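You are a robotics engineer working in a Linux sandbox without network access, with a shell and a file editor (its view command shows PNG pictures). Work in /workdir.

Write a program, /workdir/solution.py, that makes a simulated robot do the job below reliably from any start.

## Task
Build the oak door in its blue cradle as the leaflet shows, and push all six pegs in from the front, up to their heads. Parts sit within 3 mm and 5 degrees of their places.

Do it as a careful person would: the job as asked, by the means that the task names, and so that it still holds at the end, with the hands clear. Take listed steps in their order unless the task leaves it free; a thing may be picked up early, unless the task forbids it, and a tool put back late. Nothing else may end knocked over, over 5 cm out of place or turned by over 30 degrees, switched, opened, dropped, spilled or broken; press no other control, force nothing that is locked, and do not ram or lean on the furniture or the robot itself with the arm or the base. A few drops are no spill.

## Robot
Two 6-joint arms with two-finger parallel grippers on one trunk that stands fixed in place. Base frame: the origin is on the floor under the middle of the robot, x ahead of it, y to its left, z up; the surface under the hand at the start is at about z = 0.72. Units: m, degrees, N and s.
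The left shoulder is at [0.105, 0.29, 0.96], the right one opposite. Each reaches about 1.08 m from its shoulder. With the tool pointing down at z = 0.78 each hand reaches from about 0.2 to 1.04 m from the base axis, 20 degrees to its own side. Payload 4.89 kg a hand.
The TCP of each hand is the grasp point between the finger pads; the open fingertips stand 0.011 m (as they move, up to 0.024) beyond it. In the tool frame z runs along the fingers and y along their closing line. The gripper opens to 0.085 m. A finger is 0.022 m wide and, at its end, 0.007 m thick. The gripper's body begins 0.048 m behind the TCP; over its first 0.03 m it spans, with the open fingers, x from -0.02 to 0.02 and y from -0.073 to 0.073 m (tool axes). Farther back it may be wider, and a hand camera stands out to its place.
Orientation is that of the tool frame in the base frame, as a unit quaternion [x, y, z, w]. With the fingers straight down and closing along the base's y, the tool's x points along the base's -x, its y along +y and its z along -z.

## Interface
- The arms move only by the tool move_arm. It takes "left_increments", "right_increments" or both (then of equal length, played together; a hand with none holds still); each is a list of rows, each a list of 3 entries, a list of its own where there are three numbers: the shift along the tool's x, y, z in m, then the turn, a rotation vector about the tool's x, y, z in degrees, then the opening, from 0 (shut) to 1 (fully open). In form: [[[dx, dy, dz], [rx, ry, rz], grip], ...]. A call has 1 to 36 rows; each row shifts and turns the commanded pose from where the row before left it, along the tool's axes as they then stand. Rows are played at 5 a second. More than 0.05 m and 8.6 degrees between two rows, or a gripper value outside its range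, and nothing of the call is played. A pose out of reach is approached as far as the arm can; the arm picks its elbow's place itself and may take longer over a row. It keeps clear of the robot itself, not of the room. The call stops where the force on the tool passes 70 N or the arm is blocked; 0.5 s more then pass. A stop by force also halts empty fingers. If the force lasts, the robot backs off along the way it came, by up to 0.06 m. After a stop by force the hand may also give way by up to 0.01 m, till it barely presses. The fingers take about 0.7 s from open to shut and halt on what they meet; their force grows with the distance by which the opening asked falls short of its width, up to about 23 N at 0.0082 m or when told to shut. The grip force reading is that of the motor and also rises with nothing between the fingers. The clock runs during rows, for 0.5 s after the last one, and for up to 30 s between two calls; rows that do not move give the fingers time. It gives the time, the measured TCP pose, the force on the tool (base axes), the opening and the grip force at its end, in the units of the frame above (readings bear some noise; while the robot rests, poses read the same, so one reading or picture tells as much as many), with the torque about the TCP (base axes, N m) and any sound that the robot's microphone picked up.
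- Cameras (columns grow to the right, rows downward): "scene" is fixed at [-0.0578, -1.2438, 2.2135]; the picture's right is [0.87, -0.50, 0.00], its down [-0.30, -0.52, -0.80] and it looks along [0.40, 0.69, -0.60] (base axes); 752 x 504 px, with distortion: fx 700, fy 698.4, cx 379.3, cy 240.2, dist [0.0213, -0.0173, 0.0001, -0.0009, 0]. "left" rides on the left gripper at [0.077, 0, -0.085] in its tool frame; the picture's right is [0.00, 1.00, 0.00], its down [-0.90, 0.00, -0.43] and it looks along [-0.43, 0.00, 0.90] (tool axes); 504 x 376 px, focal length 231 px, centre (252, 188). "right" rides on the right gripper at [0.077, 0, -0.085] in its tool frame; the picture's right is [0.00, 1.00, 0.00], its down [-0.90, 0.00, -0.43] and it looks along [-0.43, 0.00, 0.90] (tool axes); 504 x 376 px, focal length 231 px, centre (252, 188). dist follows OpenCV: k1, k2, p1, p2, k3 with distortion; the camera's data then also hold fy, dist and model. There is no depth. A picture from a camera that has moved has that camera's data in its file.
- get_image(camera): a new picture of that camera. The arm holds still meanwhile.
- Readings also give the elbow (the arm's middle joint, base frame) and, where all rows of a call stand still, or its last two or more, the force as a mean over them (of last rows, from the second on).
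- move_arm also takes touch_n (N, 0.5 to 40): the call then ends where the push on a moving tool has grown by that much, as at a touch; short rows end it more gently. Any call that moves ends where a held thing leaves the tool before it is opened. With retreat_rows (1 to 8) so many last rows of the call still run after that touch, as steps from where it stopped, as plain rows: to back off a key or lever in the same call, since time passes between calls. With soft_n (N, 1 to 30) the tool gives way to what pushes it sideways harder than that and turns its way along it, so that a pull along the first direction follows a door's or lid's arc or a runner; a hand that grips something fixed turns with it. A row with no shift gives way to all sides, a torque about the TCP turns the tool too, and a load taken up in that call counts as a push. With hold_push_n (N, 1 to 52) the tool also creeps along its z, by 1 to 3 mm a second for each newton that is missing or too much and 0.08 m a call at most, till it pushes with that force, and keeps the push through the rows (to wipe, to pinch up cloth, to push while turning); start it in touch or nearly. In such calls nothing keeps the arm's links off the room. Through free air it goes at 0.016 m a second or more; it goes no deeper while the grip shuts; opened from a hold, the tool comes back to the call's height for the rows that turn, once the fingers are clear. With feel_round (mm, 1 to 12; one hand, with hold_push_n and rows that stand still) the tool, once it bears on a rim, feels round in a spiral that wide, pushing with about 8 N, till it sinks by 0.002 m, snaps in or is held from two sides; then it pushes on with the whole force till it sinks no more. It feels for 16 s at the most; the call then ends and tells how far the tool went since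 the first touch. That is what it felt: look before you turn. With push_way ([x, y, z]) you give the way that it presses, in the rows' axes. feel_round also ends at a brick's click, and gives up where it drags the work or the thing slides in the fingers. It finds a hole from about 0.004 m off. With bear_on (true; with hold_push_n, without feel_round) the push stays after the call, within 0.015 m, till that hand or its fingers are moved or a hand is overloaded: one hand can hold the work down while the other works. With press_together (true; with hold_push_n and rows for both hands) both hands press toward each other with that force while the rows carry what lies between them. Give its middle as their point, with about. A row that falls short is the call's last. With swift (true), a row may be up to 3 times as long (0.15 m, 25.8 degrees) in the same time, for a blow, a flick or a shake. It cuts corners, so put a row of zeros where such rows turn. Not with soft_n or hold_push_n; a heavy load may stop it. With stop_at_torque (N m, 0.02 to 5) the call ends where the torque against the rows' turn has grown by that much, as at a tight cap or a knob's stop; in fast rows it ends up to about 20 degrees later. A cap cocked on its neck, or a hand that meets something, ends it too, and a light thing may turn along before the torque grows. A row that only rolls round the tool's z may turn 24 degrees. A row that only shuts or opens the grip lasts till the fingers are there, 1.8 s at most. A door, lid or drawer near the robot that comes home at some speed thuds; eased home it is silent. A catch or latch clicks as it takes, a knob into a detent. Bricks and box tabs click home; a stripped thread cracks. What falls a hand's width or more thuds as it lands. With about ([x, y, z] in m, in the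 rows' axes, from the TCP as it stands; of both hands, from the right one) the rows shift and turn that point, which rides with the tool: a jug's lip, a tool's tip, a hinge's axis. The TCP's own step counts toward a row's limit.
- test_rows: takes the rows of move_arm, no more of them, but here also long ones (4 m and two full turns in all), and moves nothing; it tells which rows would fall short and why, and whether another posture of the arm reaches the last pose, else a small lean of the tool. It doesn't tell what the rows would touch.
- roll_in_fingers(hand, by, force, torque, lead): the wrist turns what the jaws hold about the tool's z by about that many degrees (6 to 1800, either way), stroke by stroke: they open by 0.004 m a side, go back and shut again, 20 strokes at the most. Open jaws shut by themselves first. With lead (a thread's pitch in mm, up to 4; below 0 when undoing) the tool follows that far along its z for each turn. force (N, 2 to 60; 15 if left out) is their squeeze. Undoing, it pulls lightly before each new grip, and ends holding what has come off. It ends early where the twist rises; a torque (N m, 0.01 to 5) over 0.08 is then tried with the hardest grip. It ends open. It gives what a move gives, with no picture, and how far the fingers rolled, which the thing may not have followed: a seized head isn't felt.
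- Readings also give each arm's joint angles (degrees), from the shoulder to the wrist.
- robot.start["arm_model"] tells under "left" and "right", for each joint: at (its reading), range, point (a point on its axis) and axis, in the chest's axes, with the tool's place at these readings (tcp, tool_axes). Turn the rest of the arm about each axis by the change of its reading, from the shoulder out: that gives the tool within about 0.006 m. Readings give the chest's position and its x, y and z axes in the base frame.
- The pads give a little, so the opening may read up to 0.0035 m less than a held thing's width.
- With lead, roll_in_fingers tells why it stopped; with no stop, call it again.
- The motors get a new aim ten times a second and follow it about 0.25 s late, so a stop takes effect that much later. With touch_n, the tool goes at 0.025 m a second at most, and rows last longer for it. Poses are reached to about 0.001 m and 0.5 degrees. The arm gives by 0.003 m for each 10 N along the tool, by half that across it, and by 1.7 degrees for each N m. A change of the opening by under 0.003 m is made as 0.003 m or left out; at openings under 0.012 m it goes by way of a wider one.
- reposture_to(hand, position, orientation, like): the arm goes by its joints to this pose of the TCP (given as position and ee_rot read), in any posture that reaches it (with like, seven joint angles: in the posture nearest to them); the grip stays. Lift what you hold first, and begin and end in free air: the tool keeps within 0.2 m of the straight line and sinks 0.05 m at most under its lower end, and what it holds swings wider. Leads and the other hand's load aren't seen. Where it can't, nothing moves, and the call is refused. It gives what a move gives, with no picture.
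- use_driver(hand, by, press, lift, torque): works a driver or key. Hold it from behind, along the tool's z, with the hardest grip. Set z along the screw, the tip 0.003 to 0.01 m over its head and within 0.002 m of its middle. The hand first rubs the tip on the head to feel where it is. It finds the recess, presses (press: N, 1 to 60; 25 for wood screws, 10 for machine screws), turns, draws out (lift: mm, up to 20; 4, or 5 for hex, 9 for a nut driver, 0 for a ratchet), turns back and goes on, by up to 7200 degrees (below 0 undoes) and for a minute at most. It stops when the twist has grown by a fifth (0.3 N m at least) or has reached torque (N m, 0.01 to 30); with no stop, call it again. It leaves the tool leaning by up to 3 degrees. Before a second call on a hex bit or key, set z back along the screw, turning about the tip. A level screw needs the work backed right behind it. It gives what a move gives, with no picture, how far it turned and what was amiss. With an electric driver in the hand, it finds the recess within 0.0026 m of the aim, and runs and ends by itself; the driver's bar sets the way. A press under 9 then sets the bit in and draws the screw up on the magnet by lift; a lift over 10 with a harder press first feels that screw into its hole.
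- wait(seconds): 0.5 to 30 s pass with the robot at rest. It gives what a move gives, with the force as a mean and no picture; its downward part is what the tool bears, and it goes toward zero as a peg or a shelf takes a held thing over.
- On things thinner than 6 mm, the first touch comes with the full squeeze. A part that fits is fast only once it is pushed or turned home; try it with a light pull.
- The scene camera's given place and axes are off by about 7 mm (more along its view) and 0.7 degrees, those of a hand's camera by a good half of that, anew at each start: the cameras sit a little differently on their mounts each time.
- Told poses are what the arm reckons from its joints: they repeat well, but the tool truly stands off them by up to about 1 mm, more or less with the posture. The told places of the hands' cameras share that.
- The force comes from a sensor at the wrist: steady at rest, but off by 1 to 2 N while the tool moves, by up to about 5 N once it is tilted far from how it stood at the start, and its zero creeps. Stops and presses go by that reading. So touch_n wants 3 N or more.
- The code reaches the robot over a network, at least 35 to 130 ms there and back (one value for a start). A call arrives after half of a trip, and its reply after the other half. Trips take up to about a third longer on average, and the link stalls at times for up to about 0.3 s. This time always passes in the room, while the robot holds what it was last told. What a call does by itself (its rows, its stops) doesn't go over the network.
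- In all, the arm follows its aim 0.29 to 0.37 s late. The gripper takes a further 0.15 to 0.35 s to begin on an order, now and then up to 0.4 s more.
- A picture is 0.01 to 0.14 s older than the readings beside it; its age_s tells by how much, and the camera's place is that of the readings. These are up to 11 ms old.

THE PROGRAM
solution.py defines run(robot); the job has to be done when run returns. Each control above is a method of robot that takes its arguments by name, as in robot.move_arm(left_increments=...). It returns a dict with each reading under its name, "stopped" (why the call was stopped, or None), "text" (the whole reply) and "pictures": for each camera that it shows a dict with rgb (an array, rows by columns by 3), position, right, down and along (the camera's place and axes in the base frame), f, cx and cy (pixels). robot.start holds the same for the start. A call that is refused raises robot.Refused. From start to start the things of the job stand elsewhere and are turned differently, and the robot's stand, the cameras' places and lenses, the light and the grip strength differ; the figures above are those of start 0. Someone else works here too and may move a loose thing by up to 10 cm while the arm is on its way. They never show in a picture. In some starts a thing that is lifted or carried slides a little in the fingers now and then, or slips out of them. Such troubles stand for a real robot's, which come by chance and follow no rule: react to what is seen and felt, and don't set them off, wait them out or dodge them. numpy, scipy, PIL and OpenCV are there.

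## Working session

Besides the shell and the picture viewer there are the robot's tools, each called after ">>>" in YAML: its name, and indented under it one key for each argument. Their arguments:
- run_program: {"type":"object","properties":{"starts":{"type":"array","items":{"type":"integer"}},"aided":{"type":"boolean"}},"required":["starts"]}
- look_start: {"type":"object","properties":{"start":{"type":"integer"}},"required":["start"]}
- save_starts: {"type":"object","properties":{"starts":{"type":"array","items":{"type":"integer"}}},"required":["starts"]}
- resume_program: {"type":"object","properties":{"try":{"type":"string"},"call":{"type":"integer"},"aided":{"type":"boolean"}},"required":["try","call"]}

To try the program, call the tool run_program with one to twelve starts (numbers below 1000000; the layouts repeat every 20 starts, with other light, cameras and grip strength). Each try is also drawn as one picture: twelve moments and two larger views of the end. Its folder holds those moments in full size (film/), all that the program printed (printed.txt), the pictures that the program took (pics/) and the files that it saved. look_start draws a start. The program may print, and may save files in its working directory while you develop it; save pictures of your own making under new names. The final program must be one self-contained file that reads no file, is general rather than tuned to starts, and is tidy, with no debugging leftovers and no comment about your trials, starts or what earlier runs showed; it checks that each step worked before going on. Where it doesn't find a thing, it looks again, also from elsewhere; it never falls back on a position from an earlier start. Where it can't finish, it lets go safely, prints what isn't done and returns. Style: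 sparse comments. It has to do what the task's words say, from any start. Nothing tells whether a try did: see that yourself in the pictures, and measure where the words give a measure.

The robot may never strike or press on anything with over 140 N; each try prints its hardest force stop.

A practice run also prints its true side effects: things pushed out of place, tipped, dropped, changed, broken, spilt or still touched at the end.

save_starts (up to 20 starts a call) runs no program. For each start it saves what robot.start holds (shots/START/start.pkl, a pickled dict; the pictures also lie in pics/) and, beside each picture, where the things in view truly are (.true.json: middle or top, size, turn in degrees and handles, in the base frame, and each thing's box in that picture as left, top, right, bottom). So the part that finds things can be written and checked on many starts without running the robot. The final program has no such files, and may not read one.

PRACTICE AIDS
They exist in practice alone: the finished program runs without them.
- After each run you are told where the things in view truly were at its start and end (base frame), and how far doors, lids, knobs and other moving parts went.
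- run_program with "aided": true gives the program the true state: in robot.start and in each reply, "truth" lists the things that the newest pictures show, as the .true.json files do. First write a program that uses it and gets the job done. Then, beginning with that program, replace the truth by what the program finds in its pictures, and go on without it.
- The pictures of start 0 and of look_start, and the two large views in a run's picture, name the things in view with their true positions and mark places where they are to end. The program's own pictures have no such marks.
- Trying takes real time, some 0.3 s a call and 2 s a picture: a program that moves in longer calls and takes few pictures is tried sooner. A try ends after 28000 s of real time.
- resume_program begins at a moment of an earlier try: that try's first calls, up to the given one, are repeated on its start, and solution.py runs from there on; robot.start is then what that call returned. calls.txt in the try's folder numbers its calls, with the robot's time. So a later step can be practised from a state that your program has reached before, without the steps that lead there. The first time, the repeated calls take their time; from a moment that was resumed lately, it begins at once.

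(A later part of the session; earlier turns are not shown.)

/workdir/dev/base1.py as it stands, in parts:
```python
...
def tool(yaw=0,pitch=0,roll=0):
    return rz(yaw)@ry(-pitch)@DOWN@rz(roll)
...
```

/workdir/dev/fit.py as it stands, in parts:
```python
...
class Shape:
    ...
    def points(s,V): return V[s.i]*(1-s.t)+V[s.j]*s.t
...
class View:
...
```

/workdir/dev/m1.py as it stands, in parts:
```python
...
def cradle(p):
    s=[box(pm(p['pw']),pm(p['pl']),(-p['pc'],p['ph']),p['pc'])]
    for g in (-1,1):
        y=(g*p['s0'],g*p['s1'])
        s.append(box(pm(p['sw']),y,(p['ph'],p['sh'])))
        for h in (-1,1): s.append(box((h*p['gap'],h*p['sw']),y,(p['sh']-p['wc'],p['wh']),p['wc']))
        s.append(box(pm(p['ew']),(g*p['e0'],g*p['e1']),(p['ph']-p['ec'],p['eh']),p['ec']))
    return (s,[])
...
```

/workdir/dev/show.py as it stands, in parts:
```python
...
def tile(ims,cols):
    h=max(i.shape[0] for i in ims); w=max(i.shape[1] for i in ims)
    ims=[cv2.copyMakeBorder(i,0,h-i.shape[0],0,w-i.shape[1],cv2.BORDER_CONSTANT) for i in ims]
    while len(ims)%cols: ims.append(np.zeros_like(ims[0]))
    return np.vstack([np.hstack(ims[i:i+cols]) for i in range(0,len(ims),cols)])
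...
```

View /workdir/v/a.png

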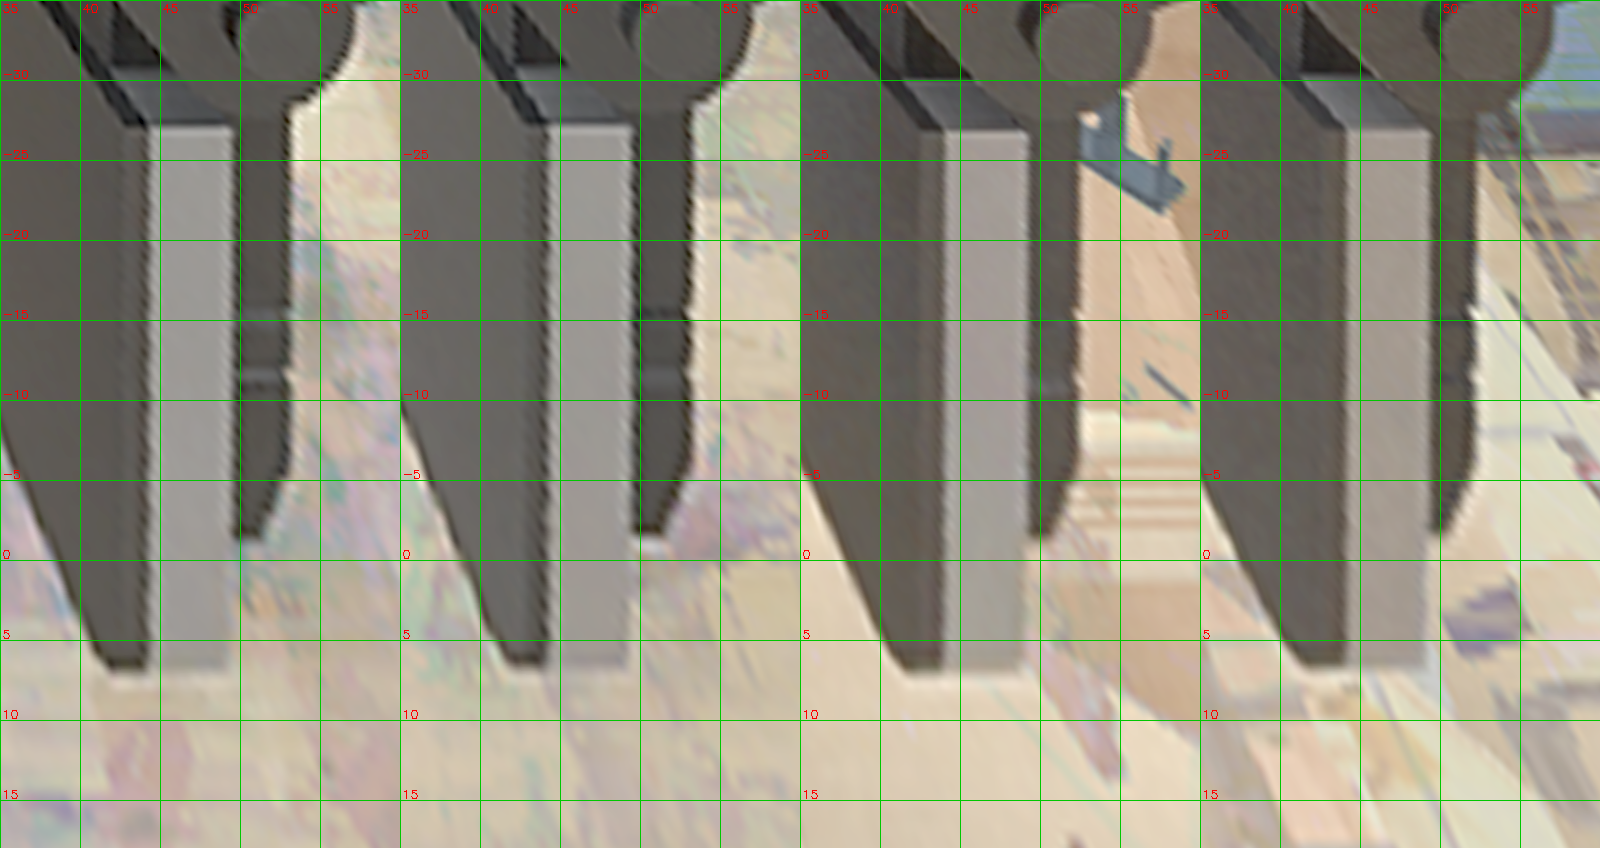

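```bash
mkdir -p /workdir/src; cd /workdir; cat > src/a_shapes.py <<'EOF'
"""Builds the oak door in its cradle. Lengths are in mm and angles in degrees."""
import itertools
from functools import lru_cache

import cv2
import numpy as np
from scipy.ndimage import gaussian_filter1d
from scipy.spatial import ConvexHull
from scipy.spatial.transform import Rotation

X, Y, Z = np.eye(3)
inv = np.linalg.inv
norm = np.linalg.norm


class Trouble(Exception):
    """A step did not work out."""


# ---------------------------------------------------------------- geometry

def shift(*v):
    T = np.eye(4)
    T[:3, 3] = np.ravel(v)
    return T


def turn(axis, angle=1.0):
    T = np.eye(4)
    T[:3, :3] = Rotation.from_rotvec(np.multiply(axis, angle), degrees=True).as_matrix()
    return T


def frame(origin, x, y, z):
    T = shift(origin)
    T[:3, :3] = Rotation.from_matrix(np.c_[x, y, z]).as_matrix()
    return T


def twist(v):
    return shift(v[:3]) @ turn(v[3:])


def untwist(T):
    return np.r_[T[:3, 3], Rotation.from_matrix(T[:3, :3]).as_rotvec(degrees=True)]


def between(A, B, share):
    return A @ twist(untwist(inv(A) @ B) * share)


def apply(T, points):
    return np.asarray(points) @ T[:3, :3].T + T[:3, 3]


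def span(v):
    return (-v, v) if np.isscalar(v) else sorted(v)


def box(x, y, z, chamfer=0):
    lo, hi = np.transpose([span(x), span(y), span(z)])
    signs = np.array(list(itertools.product((-1, 1), repeat=3)))
    cuts = chamfer * (1 - np.eye(3)) if chamfer else [0]
    return np.vstack([(lo + hi) / 2 + signs * ((hi - lo) / 2 - cut) for cut in cuts])


def ring(x, y, z, radius, sides=10):
    a = np.linspace(0, 2 * np.pi, sides + 1)
    radius = radius / np.cos(np.pi / sides)
    return np.c_[np.full(sides + 1, x), y + radius * np.cos(a), z + radius * np.sin(a)]


class Shape:
    """A union of convex solids, with its edges cut into short pieces for fitting to pictures."""

    def __init__(self, solids, lines=(), bounds=None, piece=8):
        hulls = [ConvexHull(s) for s in solids]
        planes = [np.unique(h.equations.round(6), axis=0) for h in hulls]
        most = max(map(len, planes), default=0)
        self.planes = np.array([np.resize(p, (most, 4)) for p in planes])
        self.bounds = np.array([[b.min(0), b.max(0)] for b in bounds or solids])
        ends = [h.points[np.delete(h.simplices[a], k)]
                for h in hulls for a, others in enumerate(h.neighbors) for k, b in enumerate(others)
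                if a < b and h.equations[a, :3] @ h.equations[b, :3] < 0.95]
        cut = self.cut([e for e in ends if norm(e[1] - e[0]) > 3.9], piece)
        if len(cut):
            cut = cut[np.unique(cut[:, 0].round(1), axis=0, return_index=True)[1]]
            cut = cut[self.creased(cut[:, 0], cut[:, 1])]
        drawn = self.cut([line[i:i + 2] for line in lines for i in range(len(line) - 1)], piece)
        self.points, self.steps = np.concatenate([cut, drawn]).transpose(1, 0, 2)

    @staticmethod
    def cut(ends, piece):
        out = []
        for a, b in np.array(ends, float):
            n = max(1, round(norm(b - a) / piece))
            out += [(a + (b - a) * (i + 0.5) / n, (b - a) / n) for i in range(n)]
        return np.reshape(out, (-1, 2, 3))

    def creased(self, points, steps):
        u = np.cross(steps, (0.53, 0.31, 0.79))
        v = np.cross(steps, u)
        u, v = (0.3 * w / norm(w, axis=1, keepdims=True) for w in (u, v))
        filled = sum(self.holds(points + np.cos(a) * u + np.sin(a) * v) for a in np.arange(24) * np.pi / 12 + 0.05)
        return (filled < 23) & (abs(filled - 12) > 1)

    def holds(self, points):
        return ((self.planes[..., :3] @ points.T + self.planes[..., 3:]).max(1) < 1e-3).any(0).astype(int)

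    def hides(self, eye, points):
        if not len(self.planes):
            return np.zeros(len(points), bool)
        start = (self.planes[..., :3] @ eye + self.planes[..., 3] + 0.1)[..., None]
        rate = self.planes[..., :3] @ (points - eye).T
        inward = rate < -1e-9
        t = -start / np.where(inward, rate, np.maximum(rate, 1e-9))
        return (np.where(inward, t, 0).max(1).clip(0) < np.where(inward, 1, t).min(1).clip(None, 1)).any(0)


# ---------------------------------------------------------------- the kit
# In every part's frame x runs through the door, y along it and z up; a peg points along x.

PITCH = 157.5
JOINTS = (PITCH, 0, -PITCH)
SIDES = (-1, 1)


def cradle_shape():
    solids = [box(44.7, 214.7, (0, 11.6))]
    for s in SIDES:
        solids += [box(30, (58 * s, 102 * s), (11.6, 50)), box(20, (181 * s, 200 * s), (8, 68), 3)]
        solids += [box((11.4 * t, 30 * t), (58 * s, 102 * s), (47, 84), 3) for t in SIDES]
    return Shape(solids)


def stile_shape():
    solids = [box(4.3, 180, (-22.5, -9))]
    for s in SIDES:
        solids += [box((4.3 * s, 11 * s), 180, 22.5), box(4.3, (14.4 * s, (PITCH - 14.4) * s), (-9, 14.5)),
                   box(4.3, ((PITCH + 14.4) * s, 180 * s), (-9, 14.5))]
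    return Shape(solids, [ring(11 * s, y, 5.5, 3.9) for s in SIDES for y in JOINTS], [box(11, 180, 22.5)])


def rail_shape(grooves):
    solids = [box(4.3, (-14, 14 if grooves == 2 else 22.5), 65)]
    for s in SIDES:
        solids += [box((4.3 * s, 11 * s), 22.5, 65),
                   np.vstack([box(4, 14, (65 * s, 91 * s)), box(2, 11.2, (91 * s, 95 * s))])]
    holes = [ring(4 * s, 0, 82 * t, 4.5) for s in SIDES for t in SIDES]
    return Shape(solids, holes, [box(11, 22.5, 65), box(4, 14, 95)])


def peg_shape():
    shaft = np.vstack([ring(-2.5, 0, 0, 3.6, 8), ring(15, 0, 0, 3.6, 8), ring(19.5, 0, 0, 2, 8)])
    return Shape([box((-19.5, -2.5), 5, 5), shaft], piece=5)


CRADLE = cradle_shape()
STILE = stile_shape()
END_RAIL = rail_shape(1)
CENTRE_RAIL = rail_shape(2)
PANEL = Shape([box(3.8, 63, 72.5, 2.2), box(7, 41, 52.5, 3.1)])
PEG = peg_shape()

HALF_TURNS = [turn(axis, 180) for axis in (X, Y, Z)]
SYMMETRY = {STILE: [np.eye(4), HALF_TURNS[2]], END_RAIL: [np.eye(4), HALF_TURNS[1]],
            CENTRE_RAIL: [np.eye(4)] + HALF_TURNS, PANEL: [np.eye(4)] + HALF_TURNS,
            PEG: [turn(X, a) for a in (0, 90, 180, 270)]}


class Body:
    def __init__(self, shape, pose):
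        self.shape, self.pose = shape, pose
EOF
cat > src/b_arm.py <<'EOF'


# ---------------------------------------------------------------- arm model and path planning

UPPER, FORE, OFFSET, WRIST, TOOL = 425, 392, 134, 100, 242
LIMITS = np.array([[-165, 165], [-90, 107], [13, 158], [-60, 265], [20, 160], [-171, 171]])
OPEN = 85


def fingertip(width):
    """How far the fingertips stand beyond the TCP."""
    return np.sqrt(57.2 ** 2 - (width / 2 - 5.5) ** 2) - 32.9


@lru_cache(None)
def hand_balls(width):
    """The hand as spheres (x, y, z, radius) in the tool frame, and how many of them are the fingers'."""
    half, tip = width / 2, fingertip(width)
    balls = []
    for s in SIDES:
        balls += [(x, s * (half + 3.6), tip - z, 3.7) for x in (-7.5, 0, 7.5) for z in np.linspace(3.5, 35, 6)]
        balls += [(x, s * (half + 9), tip - z, 4.5) for x in (-4, 4) for z in np.linspace(10, 35, 4)]
        balls += [(x, s * (half + y), tip - 44, 8) for x in (-11.5, 0, 11.5) for y in (9, 18, 27)]
        for t in np.linspace(0, 1, 5):
            outer = s * ((half + 23) * (1 - t) + (54 + 0.11 * width) * t)
            balls += [(x, outer, tip - 46 - 45 * t, 9) for x in (-10, 0, 10)]
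    fingers = len(balls)
    balls += [(x, y, -58, 10) for x in (-10, 0, 10) for y in (-16, 0, 16)]
    balls += [(0, y, -78, 21) for y in (-22, 0, 22)]
    balls += [(27 * np.cos(a), 27 * np.sin(a), -105, 11) for a in np.arange(12) * np.pi / 6]
    balls += [(0, 0, -z, 41) for z in (128, 150, 175, 200)]
    balls += [(83, 0, -97, 22), (58, 0, -112, 10), (44, 0, -118, 10)]
    balls += [(-43, y, -z, 15) for y in (-10, 10) for z in (91, 110)]
    return np.array(balls, float), fingers


class Chain:
    """Kinematics of one arm; the right one is the left one's mirror image."""

    def __init__(self, side, base):
        self.mirror = np.array([1, 1 if side == "left" else -1, 1])
        self.base = np.asarray(base)

    def joints(self, T):
        """The joint angles for a tool pose, or None beyond the arm's reach or limits."""
        x, z = T[:3, 0] * self.mirror, T[:3, 2] * self.mirror
        w = (T[:3, 3] - self.base) * self.mirror - TOOL * z
        if np.hypot(*w[:2]) < 2 * OFFSET:
            return None
        heading = np.arctan2(w[1], w[0]) + np.arcsin(OFFSET / np.hypot(*w[:2]))
        h = np.array([np.cos(heading), np.sin(heading), 0])
        n = np.cross(h, Z)
        a = np.cross(n, z)
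        a /= norm(a) + 1e-12
        u, v = (w - WRIST * a) @ h, (w - WRIST * a) @ Z
        bend = (u * u + v * v - UPPER ** 2 - FORE ** 2) / (2 * UPPER * FORE)
        if abs(bend) > 1:
            return None
        elbow = np.arccos(bend)
        lift = np.arctan2(u, v) - np.arctan2(FORE * np.sin(elbow), UPPER + FORE * bend)
        q = np.degrees([-heading, lift, elbow, lift + elbow + np.arctan2(a[2], a @ h),
                        np.arccos(np.clip(n @ z, -1, 1)), np.arctan2(np.cross(a, x) @ z, -a @ x)])
        return q if ((q > LIMITS[:, 0]) & (q < LIMITS[:, 1])).all() else None

    def forward(self, qs):
        """Tool poses for rows of joint angles, with the centres and radii of spheres round the links."""
        q = np.radians(np.atleast_2d(qs)).T[..., None]
        sin, cos = np.sin, np.cos
        h = cos(q[0]) * X - sin(q[0]) * Y
        n = np.cross(h, Z)
        elbow = UPPER * (sin(q[1]) * h + cos(q[1]) * Z)
        wrist = elbow + FORE * (sin(q[1] + q[2]) * h + cos(q[1] + q[2]) * Z)
        a = cos(q[3] - q[1] - q[2]) * h + sin(q[3] - q[1] - q[2]) * Z
        z = cos(q[4]) * n + sin(q[4]) * np.cross(a, n)
        x = sin(q[5]) * np.cross(z, a) - cos(q[5]) * a
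        knee = wrist + OFFSET * n
        centre = knee + WRIST * a
        links = [(138 * n + t * elbow, 70) for t in np.linspace(0.2, 1, 7)]
        links += [(elbow + t * (wrist - elbow), 55) for t in np.linspace(0, 1, 9)]
        links += [(wrist - 30 * n, 52), (wrist + 50 * n, 48), (knee, 50), (knee - 30 * a, 48), (knee + 50 * a, 46),
                  (centre, 50), (centre - 25 * z, 48)]
        T = np.tile(np.eye(4), (len(h), 1, 1))
        T[:, :3, 0], T[:, :3, 2] = x * self.mirror, z * self.mirror
        T[:, :3, 1] = np.cross(T[:, :3, 2], T[:, :3, 0])
        T[:, :3, 3] = (centre + TOOL * z) * self.mirror + self.base
        return T, np.stack([p for p, _ in links], 1) * self.mirror + self.base, np.array([r for _, r in links])

    def balls(self, qs, tool_balls):
        T, links, radii = self.forward(qs)
        carried = tool_balls[:, :3] @ T[:, :3, :3].transpose(0, 2, 1) + T[:, None, :3, 3]
        return np.concatenate([carried, links], 1).reshape(-1, 3), np.tile(np.r_[tool_balls[:, 3], radii], len(T))


def clearance(centres, radii, bodies):
    """The least distance from some spheres to some bodies."""
    least = np.inf
    for body in bodies:
        local = apply(inv(body.pose), centres)
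        for lo, hi in body.shape.bounds:
            out = np.maximum(lo - local, local - hi)
            distance = np.sqrt((out.clip(0) ** 2).sum(1)) + out.max(1).clip(None, 0)
            least = min(least, (distance - radii).min())
    return least


def joint_line(a, b, step):
    return np.linspace(a, b, int(np.ceil(abs((b - a) * (1, 1, 1, 0.5, 0.4, 0.25)).max() / step)) + 1)


def find_path(chain, start, goal, room):
    """Joint waypoints to the goal, over and around what is in the way; room(qs) is their clearance."""
    needed = min(12, room([start]) - 1, room([goal]) - 1)

    def detours(q):
        T = chain.forward(q)[0][0]
        home = (chain.base - T[:3, 3]) * (1, 1, 0)
        ways = (home / norm(home), -X)
        found = [chain.joints(shift(up * Z + back * way) @ T)
                 for up in (0, 50, 110, 180, 260) for back in (0, 60, 140, 240) for way in ways[:1 + bool(back)]]
        return [q] + [v for v in found[1:] if v is not None and room([v]) >= 12]

    @lru_cache(None)
    def free(i, j):
        line = joint_line(nodes[i], nodes[j], 0.8)
        return room(line[::5]) >= needed and room(line) >= needed

    nodes = [start, goal]
    if free(0, 1):
        return nodes
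    first = detours(start)
    nodes = first + detours(goal)
    routes = [(0, i, j, len(first)) for i in range(len(first)) for j in range(len(first), len(nodes))]
    routes.sort(key=lambda r: sum(len(joint_line(nodes[i], nodes[j], 0.5)) for i, j in zip(r, r[1:])))
    for a, b, c, d in routes:
        if free(a, b) and free(c, d) and free(b, c):
            return [nodes[i] for i in dict.fromkeys((a, b, c, d))]
    return None
EOF
cat > dev/feas.py <<'EOF'
exec(open('/workdir/src/a_shapes.py').read()+open('/workdir/src/b_arm.py').read())
import time
CH={'left':Chain('left',[60,420,960]),'right':Chain('right',[60,-420,960])}
for s,c in CH.items():
    q=np.array([-10,30,70,120,80,40.]); T=c.forward(q)[0][0]; print(c.joints(T))
def grasp(c,g,lean,flip,w,depth):
    z=apply(turn(c,lean),-Z); y=c*flip
    return frame(np.array(g)-z*(fingertip(w)-depth),np.cross(y,z),y,z)
def stretch(q): return 817-np.sqrt(UPPER**2+FORE**2+2*UPPER*FORE*np.cos(np.radians(q[2])))
LIMITS[2,0]=2
for off in [(0,0),(0,-100),(0,-200),(0,-500),(-50,-250),(-50,-150)]:
    C=shift(890+off[0],350+off[1],720); print('==',off)
    door=[Body(STILE,C@shift(0,0,72.5))]+[Body(CENTRE_RAIL,C@shift(0,y,160)) for y in JOINTS]
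    for side in CH:
      for nm,poses in [('pickF',[shift(-50,-320,78.5),shift(-50,-320,78.5+25)]),('pickB',[shift(30,-320,78.5),shift(30,-320,78.5+25)]),('L',[shift(0,78.75,255+72.5+4)]),('R',[shift(0,-78.75,255+72.5+4)])]:
        row=[]
        for kind,gz,w,dep in (('tongue',63,7.5,8),('field',40,14,11)):
          for lean in (0,15,25,35,45,55):
            G=grasp(X,(0,0,gz),lean*(-1 if (side=='left')==(C@poses[0])[1,3].__lt__(420 if side=='left' else -420) else 1)*(1 if side=='left' else 1),1,w,dep)
            best=-99
            for sg in(-1,1):
              for fl in(-1,1):
                G=grasp(X,(0,0,gz),lean*sg,fl,w,dep)
                qs=[CH[side].joints(C@P@G) for P in poses]
                if all(q is not None for q in qs): best=max(best,min(map(stretch,qs)))
            row.append('%3d'%best if best>-99 else '  -')
          row.append('|')
        print('  %-5s %-5s'%(side,nm),' '.join(row))
print('short of seat by (mm) / self clearance')
C=shift(890,350,720); door=[Body(CENTRE_RAIL,C@shift(0,y,160)) for y in JOINTS]
for kind,gz,w,dep in (('tongue',63,7.5,8),('field',40,14,11)):
  for lean in (0,15,25,35,45,55):
    r=[]
    for fl in(-1,1):
        G=grasp(X,(0,0,gz),lean,fl,w,dep); B,nf=hand_balls(round(w+16))
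        selfc=clearance(apply(G,B[nf:,:3]),B[nf:,3],[Body(PANEL,np.eye(4))])
        for up in range(0,120,2):
            if clearance(apply(C@shift(0,78.75,159.5+up)@G,B[:,:3]),B[:,3],door)>3: break
        r.append(('cam low' if G[2,0]<0 else 'cam up',up,round(selfc)))
    print(kind,lean,r)
EOF
python3 dev/feas.py
```

```text
[-10.  30.  70. 120.  80.  40.]
[-10.  30.  70. 120.  80.  40.]
== (0, 0)
  left  pickF  33  63  82  99 113 124 |  38  68  87 102 116 125 |
  left  pickB   -   -   7  22  35  45 |   -   -  11  26  38  47 |
  left  L       -   -   -   -   4   8 |   0   3   7  10  14  18 |
  left  R       -   -   -   4  11  17 |   -   -   8  15  22  27 |
  right pickF   5  39  60  79  96 108 |  10  44  65  83  98 109 |
  right pickB   -   -   -   4  19  31 |   -   -   -   7  21  31 |
  right L       -   -   -   -   -   - |   -   -   -   -   -   - |
  right R       -   -   -   -   -   - |   -   -   -   -   -   - |
== (0, -100)
  left  pickF   -  21  44  64  81  94 |   -  26  48  67  83  95 |
  left  pickB   -   -   -   -   6  18 |   -   -   -   -   8  19 |
  left  L       -   -   -   -   3   5 |   -   2   7  11  15  16 |
  left  R       -   -   -   3  16  28 |   -   -   0  14  27  38 |
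  right pickF  50  77  94 109 122 132 |  55  83  99 113 125 134 |
  right pickB   -   3  18  32  43  52 |   -   8  22  35  46  54 |
  right L       -   -   -   -   -   - |   -   -   -   -   -   - |
  right R       -   -   -   -   -   - |   -   -   -   -   -   - |
== (0, -200)
  left  pickF   -   -   -  19  38  51 |   -   -   -  21  39  51 |
  left  pickB   -   -   -   -   -   - |   -   -   -   -   -   - |
  left  L       -   -   -   5  15  23 |   -   -   6  16  26  33 |
  left  R       -   -   -   -   9  26 |   -   -   -   1  18  35 |
  right pickF  85 105 117 127 135 139 |  91 111 122 131 138 142 |
  right pickB  10  28  39  48  55  59 |  15  33  43  52  58  62 |
  right L       -   -   -   -   -   - |   -   -   -   -   -   - |
  right R       -   -   -   -   -   - |   -   -   -   -   -   6 |
== (0, -500)
  left  pickF   -   -   -   -   -   - |   -   -   -   -   -   - |
  left  pickB   -   -   -   -   -   - |   -   -   -   -   -   - |
  left  L       -   -   -   -   -   - |   -   -   -   -   -   6 |
  left  R       -   -   -   -   -   - |   -   -   -   -   -   - |
  right pickF 121 126 128 128 128 127 | 128 132 133 133 132 130 |
  right pickB  43  47  49  49  49  48 |  49  53  54  54  52  50 |
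  right L       -   -   -   -   9  26 |   -   -   -   1  18  35 |
  right R       -   -   -   5  15  23 |   -   -   6  16  26  33 |
== (-50, -250)
  left  pickF   -   -  10  35  55  69 |   -   -  13  37  56  68 |
  left  pickB   -   -   -   -   -   0 |   -   -   -   -   -   - |
  left  L       -  19  34  48  61  73 |  12  32  46  59  72  83 |
  left  R       -   -   1  23  45  66 |   -   -  12  34  55  74 |
  right pickF 146 163 172 180 185 187 | 152 169 178 185 189 190 |
  right pickB  70  85  94 101 106 107 |  76  91  99 105 110 111 |
  right L       -   -   -   -   -   4 |   -   -   -   -   -  11 |
  right R       -   -   -  12  35  57 |   -   -   -  22  45  66 |
== (-50, -150)
  left  pickF   -  39  64  87 106 120 |   3  43  68  90 108 120 |
  left  pickB   -   -   -  16  34  47 |   -   -   -  19  35  47 |
  left  L      20  31  40  48  55  59 |  33  44  52  60  66  71 |
  left  R       -   8  25  42  59  74 |   -  20  37  54  70  84 |
  right pickF 114 140 155 168 180 188 | 120 145 160 173 183 190 |
  right pickB  41  64  78  90 100 108 |  47  69  83  94 104 110 |
  right L       -   -   -   -   -   - |   -   -   -   -   -   - |
  right R       -   -   -   -   3  27 |   -   -   -   -  12  34 |
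short of seat by (mm) / self clearance
tongue 0 [('cam up', 0, 55), ('cam up', 0, 55)]
tongue 15 [('cam low', 0, 50), ('cam up', 0, 50)]
tongue 25 [('cam low', 0, 44), ('cam up', 0, 44)]
tongue 35 [('cam low', 0, 36), ('cam up', 0, 36)]
tongue 45 [('cam low', 0, 26), ('cam up', 0, 26)]
tongue 55 [('cam low', 12, 15), ('cam up', 12, 15)]
field 0 [('cam up', 0, 29), ('cam up', 0, 29)]
field 15 [('cam low', 0, 24), ('cam up', 0, 24)]
field 25 [('cam low', 0, 18), ('cam up', 0, 18)]
field 35 [('cam low', 2, 10), ('cam up', 12, 10)]
field 45 [('cam low', 24, 1), ('cam up', 26, 1)]
field 55 [('cam low', 36, -9), ('cam up', 36, -9)]
```

```bash
cd /workdir; python3 - <<'EOF'
import sys; sys.path.insert(0,'/workdir/dev')
from fit import *
S=pickle.load(open('/workdir/runs/004_start5/shots_b.pkl','rb'))
par=pickle.load(open('/tmp/par2.pkl','rb'))
m=np.array([76.8,0,-84.35])
D=[];E=[]
for n,s in S.items():
    v=View(s); R=v.tool[:3,:3]
    d=(v.T0[:3,3]-s['p'])*1000-R@m
    if f'{n}.0' in par:
        e=R@[par[f'{n}.{i}'] for i in range(3)]; D.append(d);E.append(e)
        print(n.ljust(8),s['side'][0],d.round(2),e.round(2))
D=np.array(D);E=np.array(E); print(D.mean(0),D.std(0),[np.corrcoef(D[:,i],E[:,i])[0,1].round(2) for i in range(3)])
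for k in range(20):
    st=pickle.load(open(f'shots/{k}/start.pkl','rb'))
    print(k,[((st['pictures'][s]['position']-st[s+'_position'])*1000).round(1).tolist() for s in('left','right')])
EOF
```

```text
rail_f   l [-0.03 -0.41 -0.09] [ 0.33  0.07 -0.05]
rail_t0  l [ 0.64 -0.5  -0.05] [-0.48  0.04  0.24]
rail_t1  l [ 0.34 -0.2  -0.05] [-0.21  0.06  0.23]
rail_t2  l [ 0.71 -0.4  -0.16] [-0.44  0.03  0.1 ]
rail_s   l [ 0.37 -0.54 -0.35] [0.04 0.42 0.28]
rail_s1  l [ 0.48 -0.37 -0.24] [-0.35  0.08  0.06]
rail_o   l [ 0.55 -0.2  -0.51] [-0.38 -0.02  0.71]
st0      l [ 0.46 -0.42 -0.05] [-0.39 -0.05  0.08]
st1      l [ 0.26 -0.81 -0.05] [-0.26  0.25  0.04]
st2      l [ 0.49 -0.58 -0.03] [-0.22  0.04 -0.17]
st3      l [ 0.34 -0.57 -0.07] [ 0.22  0.64 -0.12]
st4      l [-0.08 -0.43 -0.28] [ 0.24  0.05 -0.15]
cr0      l [ 0.48 -0.54  0.03] [-0.27  0.08 -0.02]
cr1      l [ 0.31 -0.41  0.03] [ 0.01  0.12 -0.27]
cr2      l [ 0.75 -0.53 -0.24] [-0.44  0.33  0.24]
cr3      l [ 0.61 -0.33 -0.13] [-0.43 -0.12  0.15]
cr4      l [ 0.43 -0.52 -0.52] [-0.1   0.25  0.38]
cr5      l [ 0.32 -0.05 -0.1 ] [-0.3  -0.5   0.07]
crs2     l [ 0.39 -0.41 -0.03] [-0.35  0.2  -0.24]
pan_s    l [ 0.3  -0.13 -0.2 ] [-0.52 -0.19  0.05]
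pan_f    r [ 0.46  0.1  -0.38] [-0.17 -0.28 -0.29]
pan_s2   r [ 0.09 -0.21 -0.05] [-0.14  0.05  0.19]
peg_f    r [ 0.29  0.19 -0.24] [-0.1  -0.02 -0.02]
peg_t    r [ 0.45 -0.04  0.1 ] [-0.24 -0.04  0.04]
peg_s    r [ 0.46 -0.24 -0.32] [-0.11  0.52  0.18]
[ 0.39561881 -0.34331288 -0.15942176] [0.1957038  0.22800392 0.16095835] [np.float64(-0.72), np.float64(-0.58), np.float64(-0.49)]
0 [[-76.2, 0.4, 84.6], [-76.7, 0.5, 84.3]]
1 [[-77.0, -0.3, 84.2], [-76.7, -0.6, 84.4]]
2 [[-76.8, 0.4, 84.2], [-77.0, 0.4, 84.5]]
3 [[-76.0, 0.2, 84.6], [-76.8, 0.2, 84.2]]
4 [[-76.2, 0.1, 84.6], [-76.9, 0.0, 84.2]]
5 [[-76.5, -0.4, 84.3], [-76.6, 0.0, 84.4]]
6 [[-77.7, -0.5, 83.7], [-76.8, -0.5, 84.1]]
7 [[-76.7, 0.6, 84.6], [-77.5, 0.2, 84.4]]
8 [[-76.5, 0.0, 84.5], [-76.2, 0.2, 84.1]]
9 [[-76.6, -0.4, 84.3], [-76.6, -0.3, 84.3]]
10 [[-76.9, 0.6, 84.2], [-77.0, 0.2, 84.2]]
11 [[-77.2, 0.5, 84.6], [-77.3, 0.1, 84.2]]
12 [[-77.1, -0.3, 84.4], [-76.9, -0.2, 84.3]]
13 [[-77.0, 0.2, 84.4], [-76.9, -0.2, 84.3]]
14 [[-77.3, -0.1, 84.0], [-77.0, -0.1, 84.3]]
15 [[-76.4, 0.5, 84.0], [-77.0, 0.2, 84.1]]
16 [[-77.0, 0.5, 84.3], [-77.2, 0.4, 84.2]]
17 [[-77.0, -0.5, 84.3], [-76.2, -0.2, 83.8]]
18 [[-77.0, 0.6, 84.4], [-77.0, -0.2, 84.3]]
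19 [[-77.0, -1.2, 84.8], [-76.7, -0.3, 84.4]]
```

```bash
cd /workdir && ls -la . src dev runs && cat src/a_shapes.py
```

```text
.:
total 44
drwxr-xr-x  9 agent agent 4096 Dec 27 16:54 .
drwxr-xr-x 22 root  root  4096 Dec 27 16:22 ..
drwxr-xr-x  2 agent agent 4096 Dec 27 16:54 dev
drwxr-xr-x  2 agent agent 4096 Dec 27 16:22 pics
drwxr-xr-x  6 agent agent 4096 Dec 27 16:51 runs
drwxr-xr-x 22 agent agent 4096 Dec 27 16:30 shots
-rw-r--r--  1 agent agent 4188 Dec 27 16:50 solution.py
drwxr-xr-x  2 agent agent 4096 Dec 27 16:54 src
drwxr-xr-x  3 agent agent 4096 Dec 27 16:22 start0
drwxr-xr-x  2 agent agent 4096 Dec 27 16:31 v

dev:
total 52
drwxr-xr-x 2 agent agent 4096 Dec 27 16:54 .
drwxr-xr-x 9 agent agent 4096 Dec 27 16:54 ..
-rw-r--r-- 1 agent agent 2092 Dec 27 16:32 base0.py
-rw-r--r-- 1 agent agent 3496 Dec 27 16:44 base1.py
-rw-r--r-- 1 agent agent 2296 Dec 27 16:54 feas.py
-rw-r--r-- 1 agent agent 8141 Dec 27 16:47 fit.py
-rw-r--r-- 1 agent agent 1606 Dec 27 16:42 kin.py
-rw-r--r-- 1 agent agent 1615 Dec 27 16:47 m1.py
-rw-r--r-- 1 agent agent 3872 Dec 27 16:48 m2.py
-rw-r--r-- 1 agent agent 1161 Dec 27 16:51 m3.py
-rw-r--r-- 1 agent agent 1098 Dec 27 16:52 m4.py
-rw-r--r-- 1 agent agent  907 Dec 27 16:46 show.py

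runs:
total 24
drwxr-xr-x 6 agent agent 4096 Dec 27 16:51 .
drwxr-xr-x 9 agent agent 4096 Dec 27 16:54 ..
drwxr-xr-x 4 agent agent 4096 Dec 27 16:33 002_start0
drwxr-xr-x 4 agent agent 4096 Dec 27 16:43 003_start5
drwxr-xr-x 4 agent agent 4096 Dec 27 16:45 004_start5
drwxr-xr-x 4 agent agent 4096 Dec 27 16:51 005_start5

src:
total 24
drwxr-xr-x 2 agent agent 4096 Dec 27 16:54 .
drwxr-xr-x 9 agent agent 4096 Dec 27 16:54 ..
-rw-r--r-- 1 agent agent 6164 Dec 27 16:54 a_shapes.py
-rw-r--r-- 1 agent agent 6437 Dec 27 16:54 b_arm.py
"""Builds the oak door in its cradle. Lengths are in mm and angles in degrees."""
import itertools
from functools import lru_cache

import cv2
import numpy as np
from scipy.ndimage import gaussian_filter1d
from scipy.spatial import ConvexHull
from scipy.spatial.transform import Rotation

X, Y, Z = np.eye(3)
inv = np.linalg.inv
norm = np.linalg.norm


class Trouble(Exception):
    """A step did not work out."""


# ---------------------------------------------------------------- geometry

def shift(*v):
    T = np.eye(4)
    T[:3, 3] = np.ravel(v)
    return T


def turn(axis, angle=1.0):
    T = np.eye(4)
    T[:3, :3] = Rotation.from_rotvec(np.multiply(axis, angle), degrees=True).as_matrix()
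    return T


def frame(origin, x, y, z):
    T = shift(origin)
    T[:3, :3] = Rotation.from_matrix(np.c_[x, y, z]).as_matrix()
    return T


def twist(v):
    return shift(v[:3]) @ turn(v[3:])


def untwist(T):
    return np.r_[T[:3, 3], Rotation.from_matrix(T[:3, :3]).as_rotvec(degrees=True)]


def between(A, B, share):
    return A @ twist(untwist(inv(A) @ B) * share)


def apply(T, points):
    return np.asarray(points) @ T[:3, :3].T + T[:3, 3]


def span(v):
    return (-v, v) if np.isscalar(v) else sorted(v)


def box(x, y, z, chamfer=0):
    lo, hi = np.transpose([span(x), span(y), span(z)])
    signs = np.array(list(itertools.product((-1, 1), repeat=3)))
    cuts = chamfer * (1 - np.eye(3)) if chamfer else [0]
    return np.vstack([(lo + hi) / 2 + signs * ((hi - lo) / 2 - cut) for cut in cuts])


def ring(x, y, z, radius, sides=10):
    a = np.linspace(0, 2 * np.pi, sides + 1)
    radius = radius / np.cos(np.pi / sides)
    return np.c_[np.full(sides + 1, x), y + radius * np.cos(a), z + radius * np.sin(a)]


class Shape:
    """A union of convex solids, with its edges cut into short pieces for fitting to pictures."""

    def __init__(self, solids, lines=(), bounds=None, piece=8):
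        hulls = [ConvexHull(s) for s in solids]
        planes = [np.unique(h.equations.round(6), axis=0) for h in hulls]
        most = max(map(len, planes), default=0)
        self.planes = np.array([np.resize(p, (most, 4)) for p in planes])
        self.bounds = np.array([[b.min(0), b.max(0)] for b in bounds or solids])
        ends = [h.points[np.delete(h.simplices[a], k)]
                for h in hulls for a, others in enumerate(h.neighbors) for k, b in enumerate(others)
                if a < b and h.equations[a, :3] @ h.equations[b, :3] < 0.95]
        cut = self.cut([e for e in ends if norm(e[1] - e[0]) > 3.9], piece)
        if len(cut):
            cut = cut[np.unique(cut[:, 0].round(1), axis=0, return_index=True)[1]]
            cut = cut[self.creased(cut[:, 0], cut[:, 1])]
        drawn = self.cut([line[i:i + 2] for line in lines for i in range(len(line) - 1)], piece)
        self.points, self.steps = np.concatenate([cut, drawn]).transpose(1, 0, 2)

    @staticmethod
    def cut(ends, piece):
        out = []
        for a, b in np.array(ends, float):
            n = max(1, round(norm(b - a) / piece))
            out += [(a + (b - a) * (i + 0.5) / n, (b - a) / n) for i in range(n)]
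        return np.reshape(out, (-1, 2, 3))

    def creased(self, points, steps):
        u = np.cross(steps, (0.53, 0.31, 0.79))
        v = np.cross(steps, u)
        u, v = (0.3 * w / norm(w, axis=1, keepdims=True) for w in (u, v))
        filled = sum(self.holds(points + np.cos(a) * u + np.sin(a) * v) for a in np.arange(24) * np.pi / 12 + 0.05)
        return (filled < 23) & (abs(filled - 12) > 1)

    def holds(self, points):
        return ((self.planes[..., :3] @ points.T + self.planes[..., 3:]).max(1) < 1e-3).any(0).astype(int)

    def hides(self, eye, points):
        if not len(self.planes):
            return np.zeros(len(points), bool)
        start = (self.planes[..., :3] @ eye + self.planes[..., 3] + 0.1)[..., None]
        rate = self.planes[..., :3] @ (points - eye).T
        inward = rate < -1e-9
        t = -start / np.where(inward, rate, np.maximum(rate, 1e-9))
        return (np.where(inward, t, 0).max(1).clip(0) < np.where(inward, 1, t).min(1).clip(None, 1)).any(0)


# ---------------------------------------------------------------- the kit
# In every part's frame x runs through the door, y along it and z up; a peg points along x.

PITCH = 157.5
JOINTS = (PITCH, 0, -PITCH)
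SIDES = (-1, 1)


def cradle_shape():
    solids = [box(44.7, 214.7, (0, 11.6))]
    for s in SIDES:
        solids += [box(30, (58 * s, 102 * s), (11.6, 50)), box(20, (181 * s, 200 * s), (8, 68), 3)]
        solids += [box((11.4 * t, 30 * t), (58 * s, 102 * s), (47, 84), 3) for t in SIDES]
    return Shape(solids)


def stile_shape():
    solids = [box(4.3, 180, (-22.5, -9))]
    for s in SIDES:
        solids += [box((4.3 * s, 11 * s), 180, 22.5), box(4.3, (14.4 * s, (PITCH - 14.4) * s), (-9, 14.5)),
                   box(4.3, ((PITCH + 14.4) * s, 180 * s), (-9, 14.5))]
    return Shape(solids, [ring(11 * s, y, 5.5, 3.9) for s in SIDES for y in JOINTS], [box(11, 180, 22.5)])


def rail_shape(grooves):
    solids = [box(4.3, (-14, 14 if grooves == 2 else 22.5), 65)]
    for s in SIDES:
        solids += [box((4.3 * s, 11 * s), 22.5, 65),
                   np.vstack([box(4, 14, (65 * s, 91 * s)), box(2, 11.2, (91 * s, 95 * s))])]
    holes = [ring(4 * s, 0, 82 * t, 4.5) for s in SIDES for t in SIDES]
    return Shape(solids, holes, [box(11, 22.5, 65), box(4, 14, 95)])


def peg_shape():
    shaft = np.vstack([ring(-2.5, 0, 0, 3.6, 8), ring(15, 0, 0, 3.6, 8), ring(19.5, 0, 0, 2, 8)])
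    return Shape([box((-19.5, -2.5), 5, 5), shaft], piece=5)


CRADLE = cradle_shape()
STILE = stile_shape()
END_RAIL = rail_shape(1)
CENTRE_RAIL = rail_shape(2)
PANEL = Shape([box(3.8, 63, 72.5, 2.2), box(7, 41, 52.5, 3.1)])
PEG = peg_shape()

HALF_TURNS = [turn(axis, 180) for axis in (X, Y, Z)]
SYMMETRY = {STILE: [np.eye(4), HALF_TURNS[2]], END_RAIL: [np.eye(4), HALF_TURNS[1]],
            CENTRE_RAIL: [np.eye(4)] + HALF_TURNS, PANEL: [np.eye(4)] + HALF_TURNS,
            PEG: [turn(X, a) for a in (0, 90, 180, 270)]}


class Body:
    def __init__(self, shape, pose):
        self.shape, self.pose = shape, pose
```

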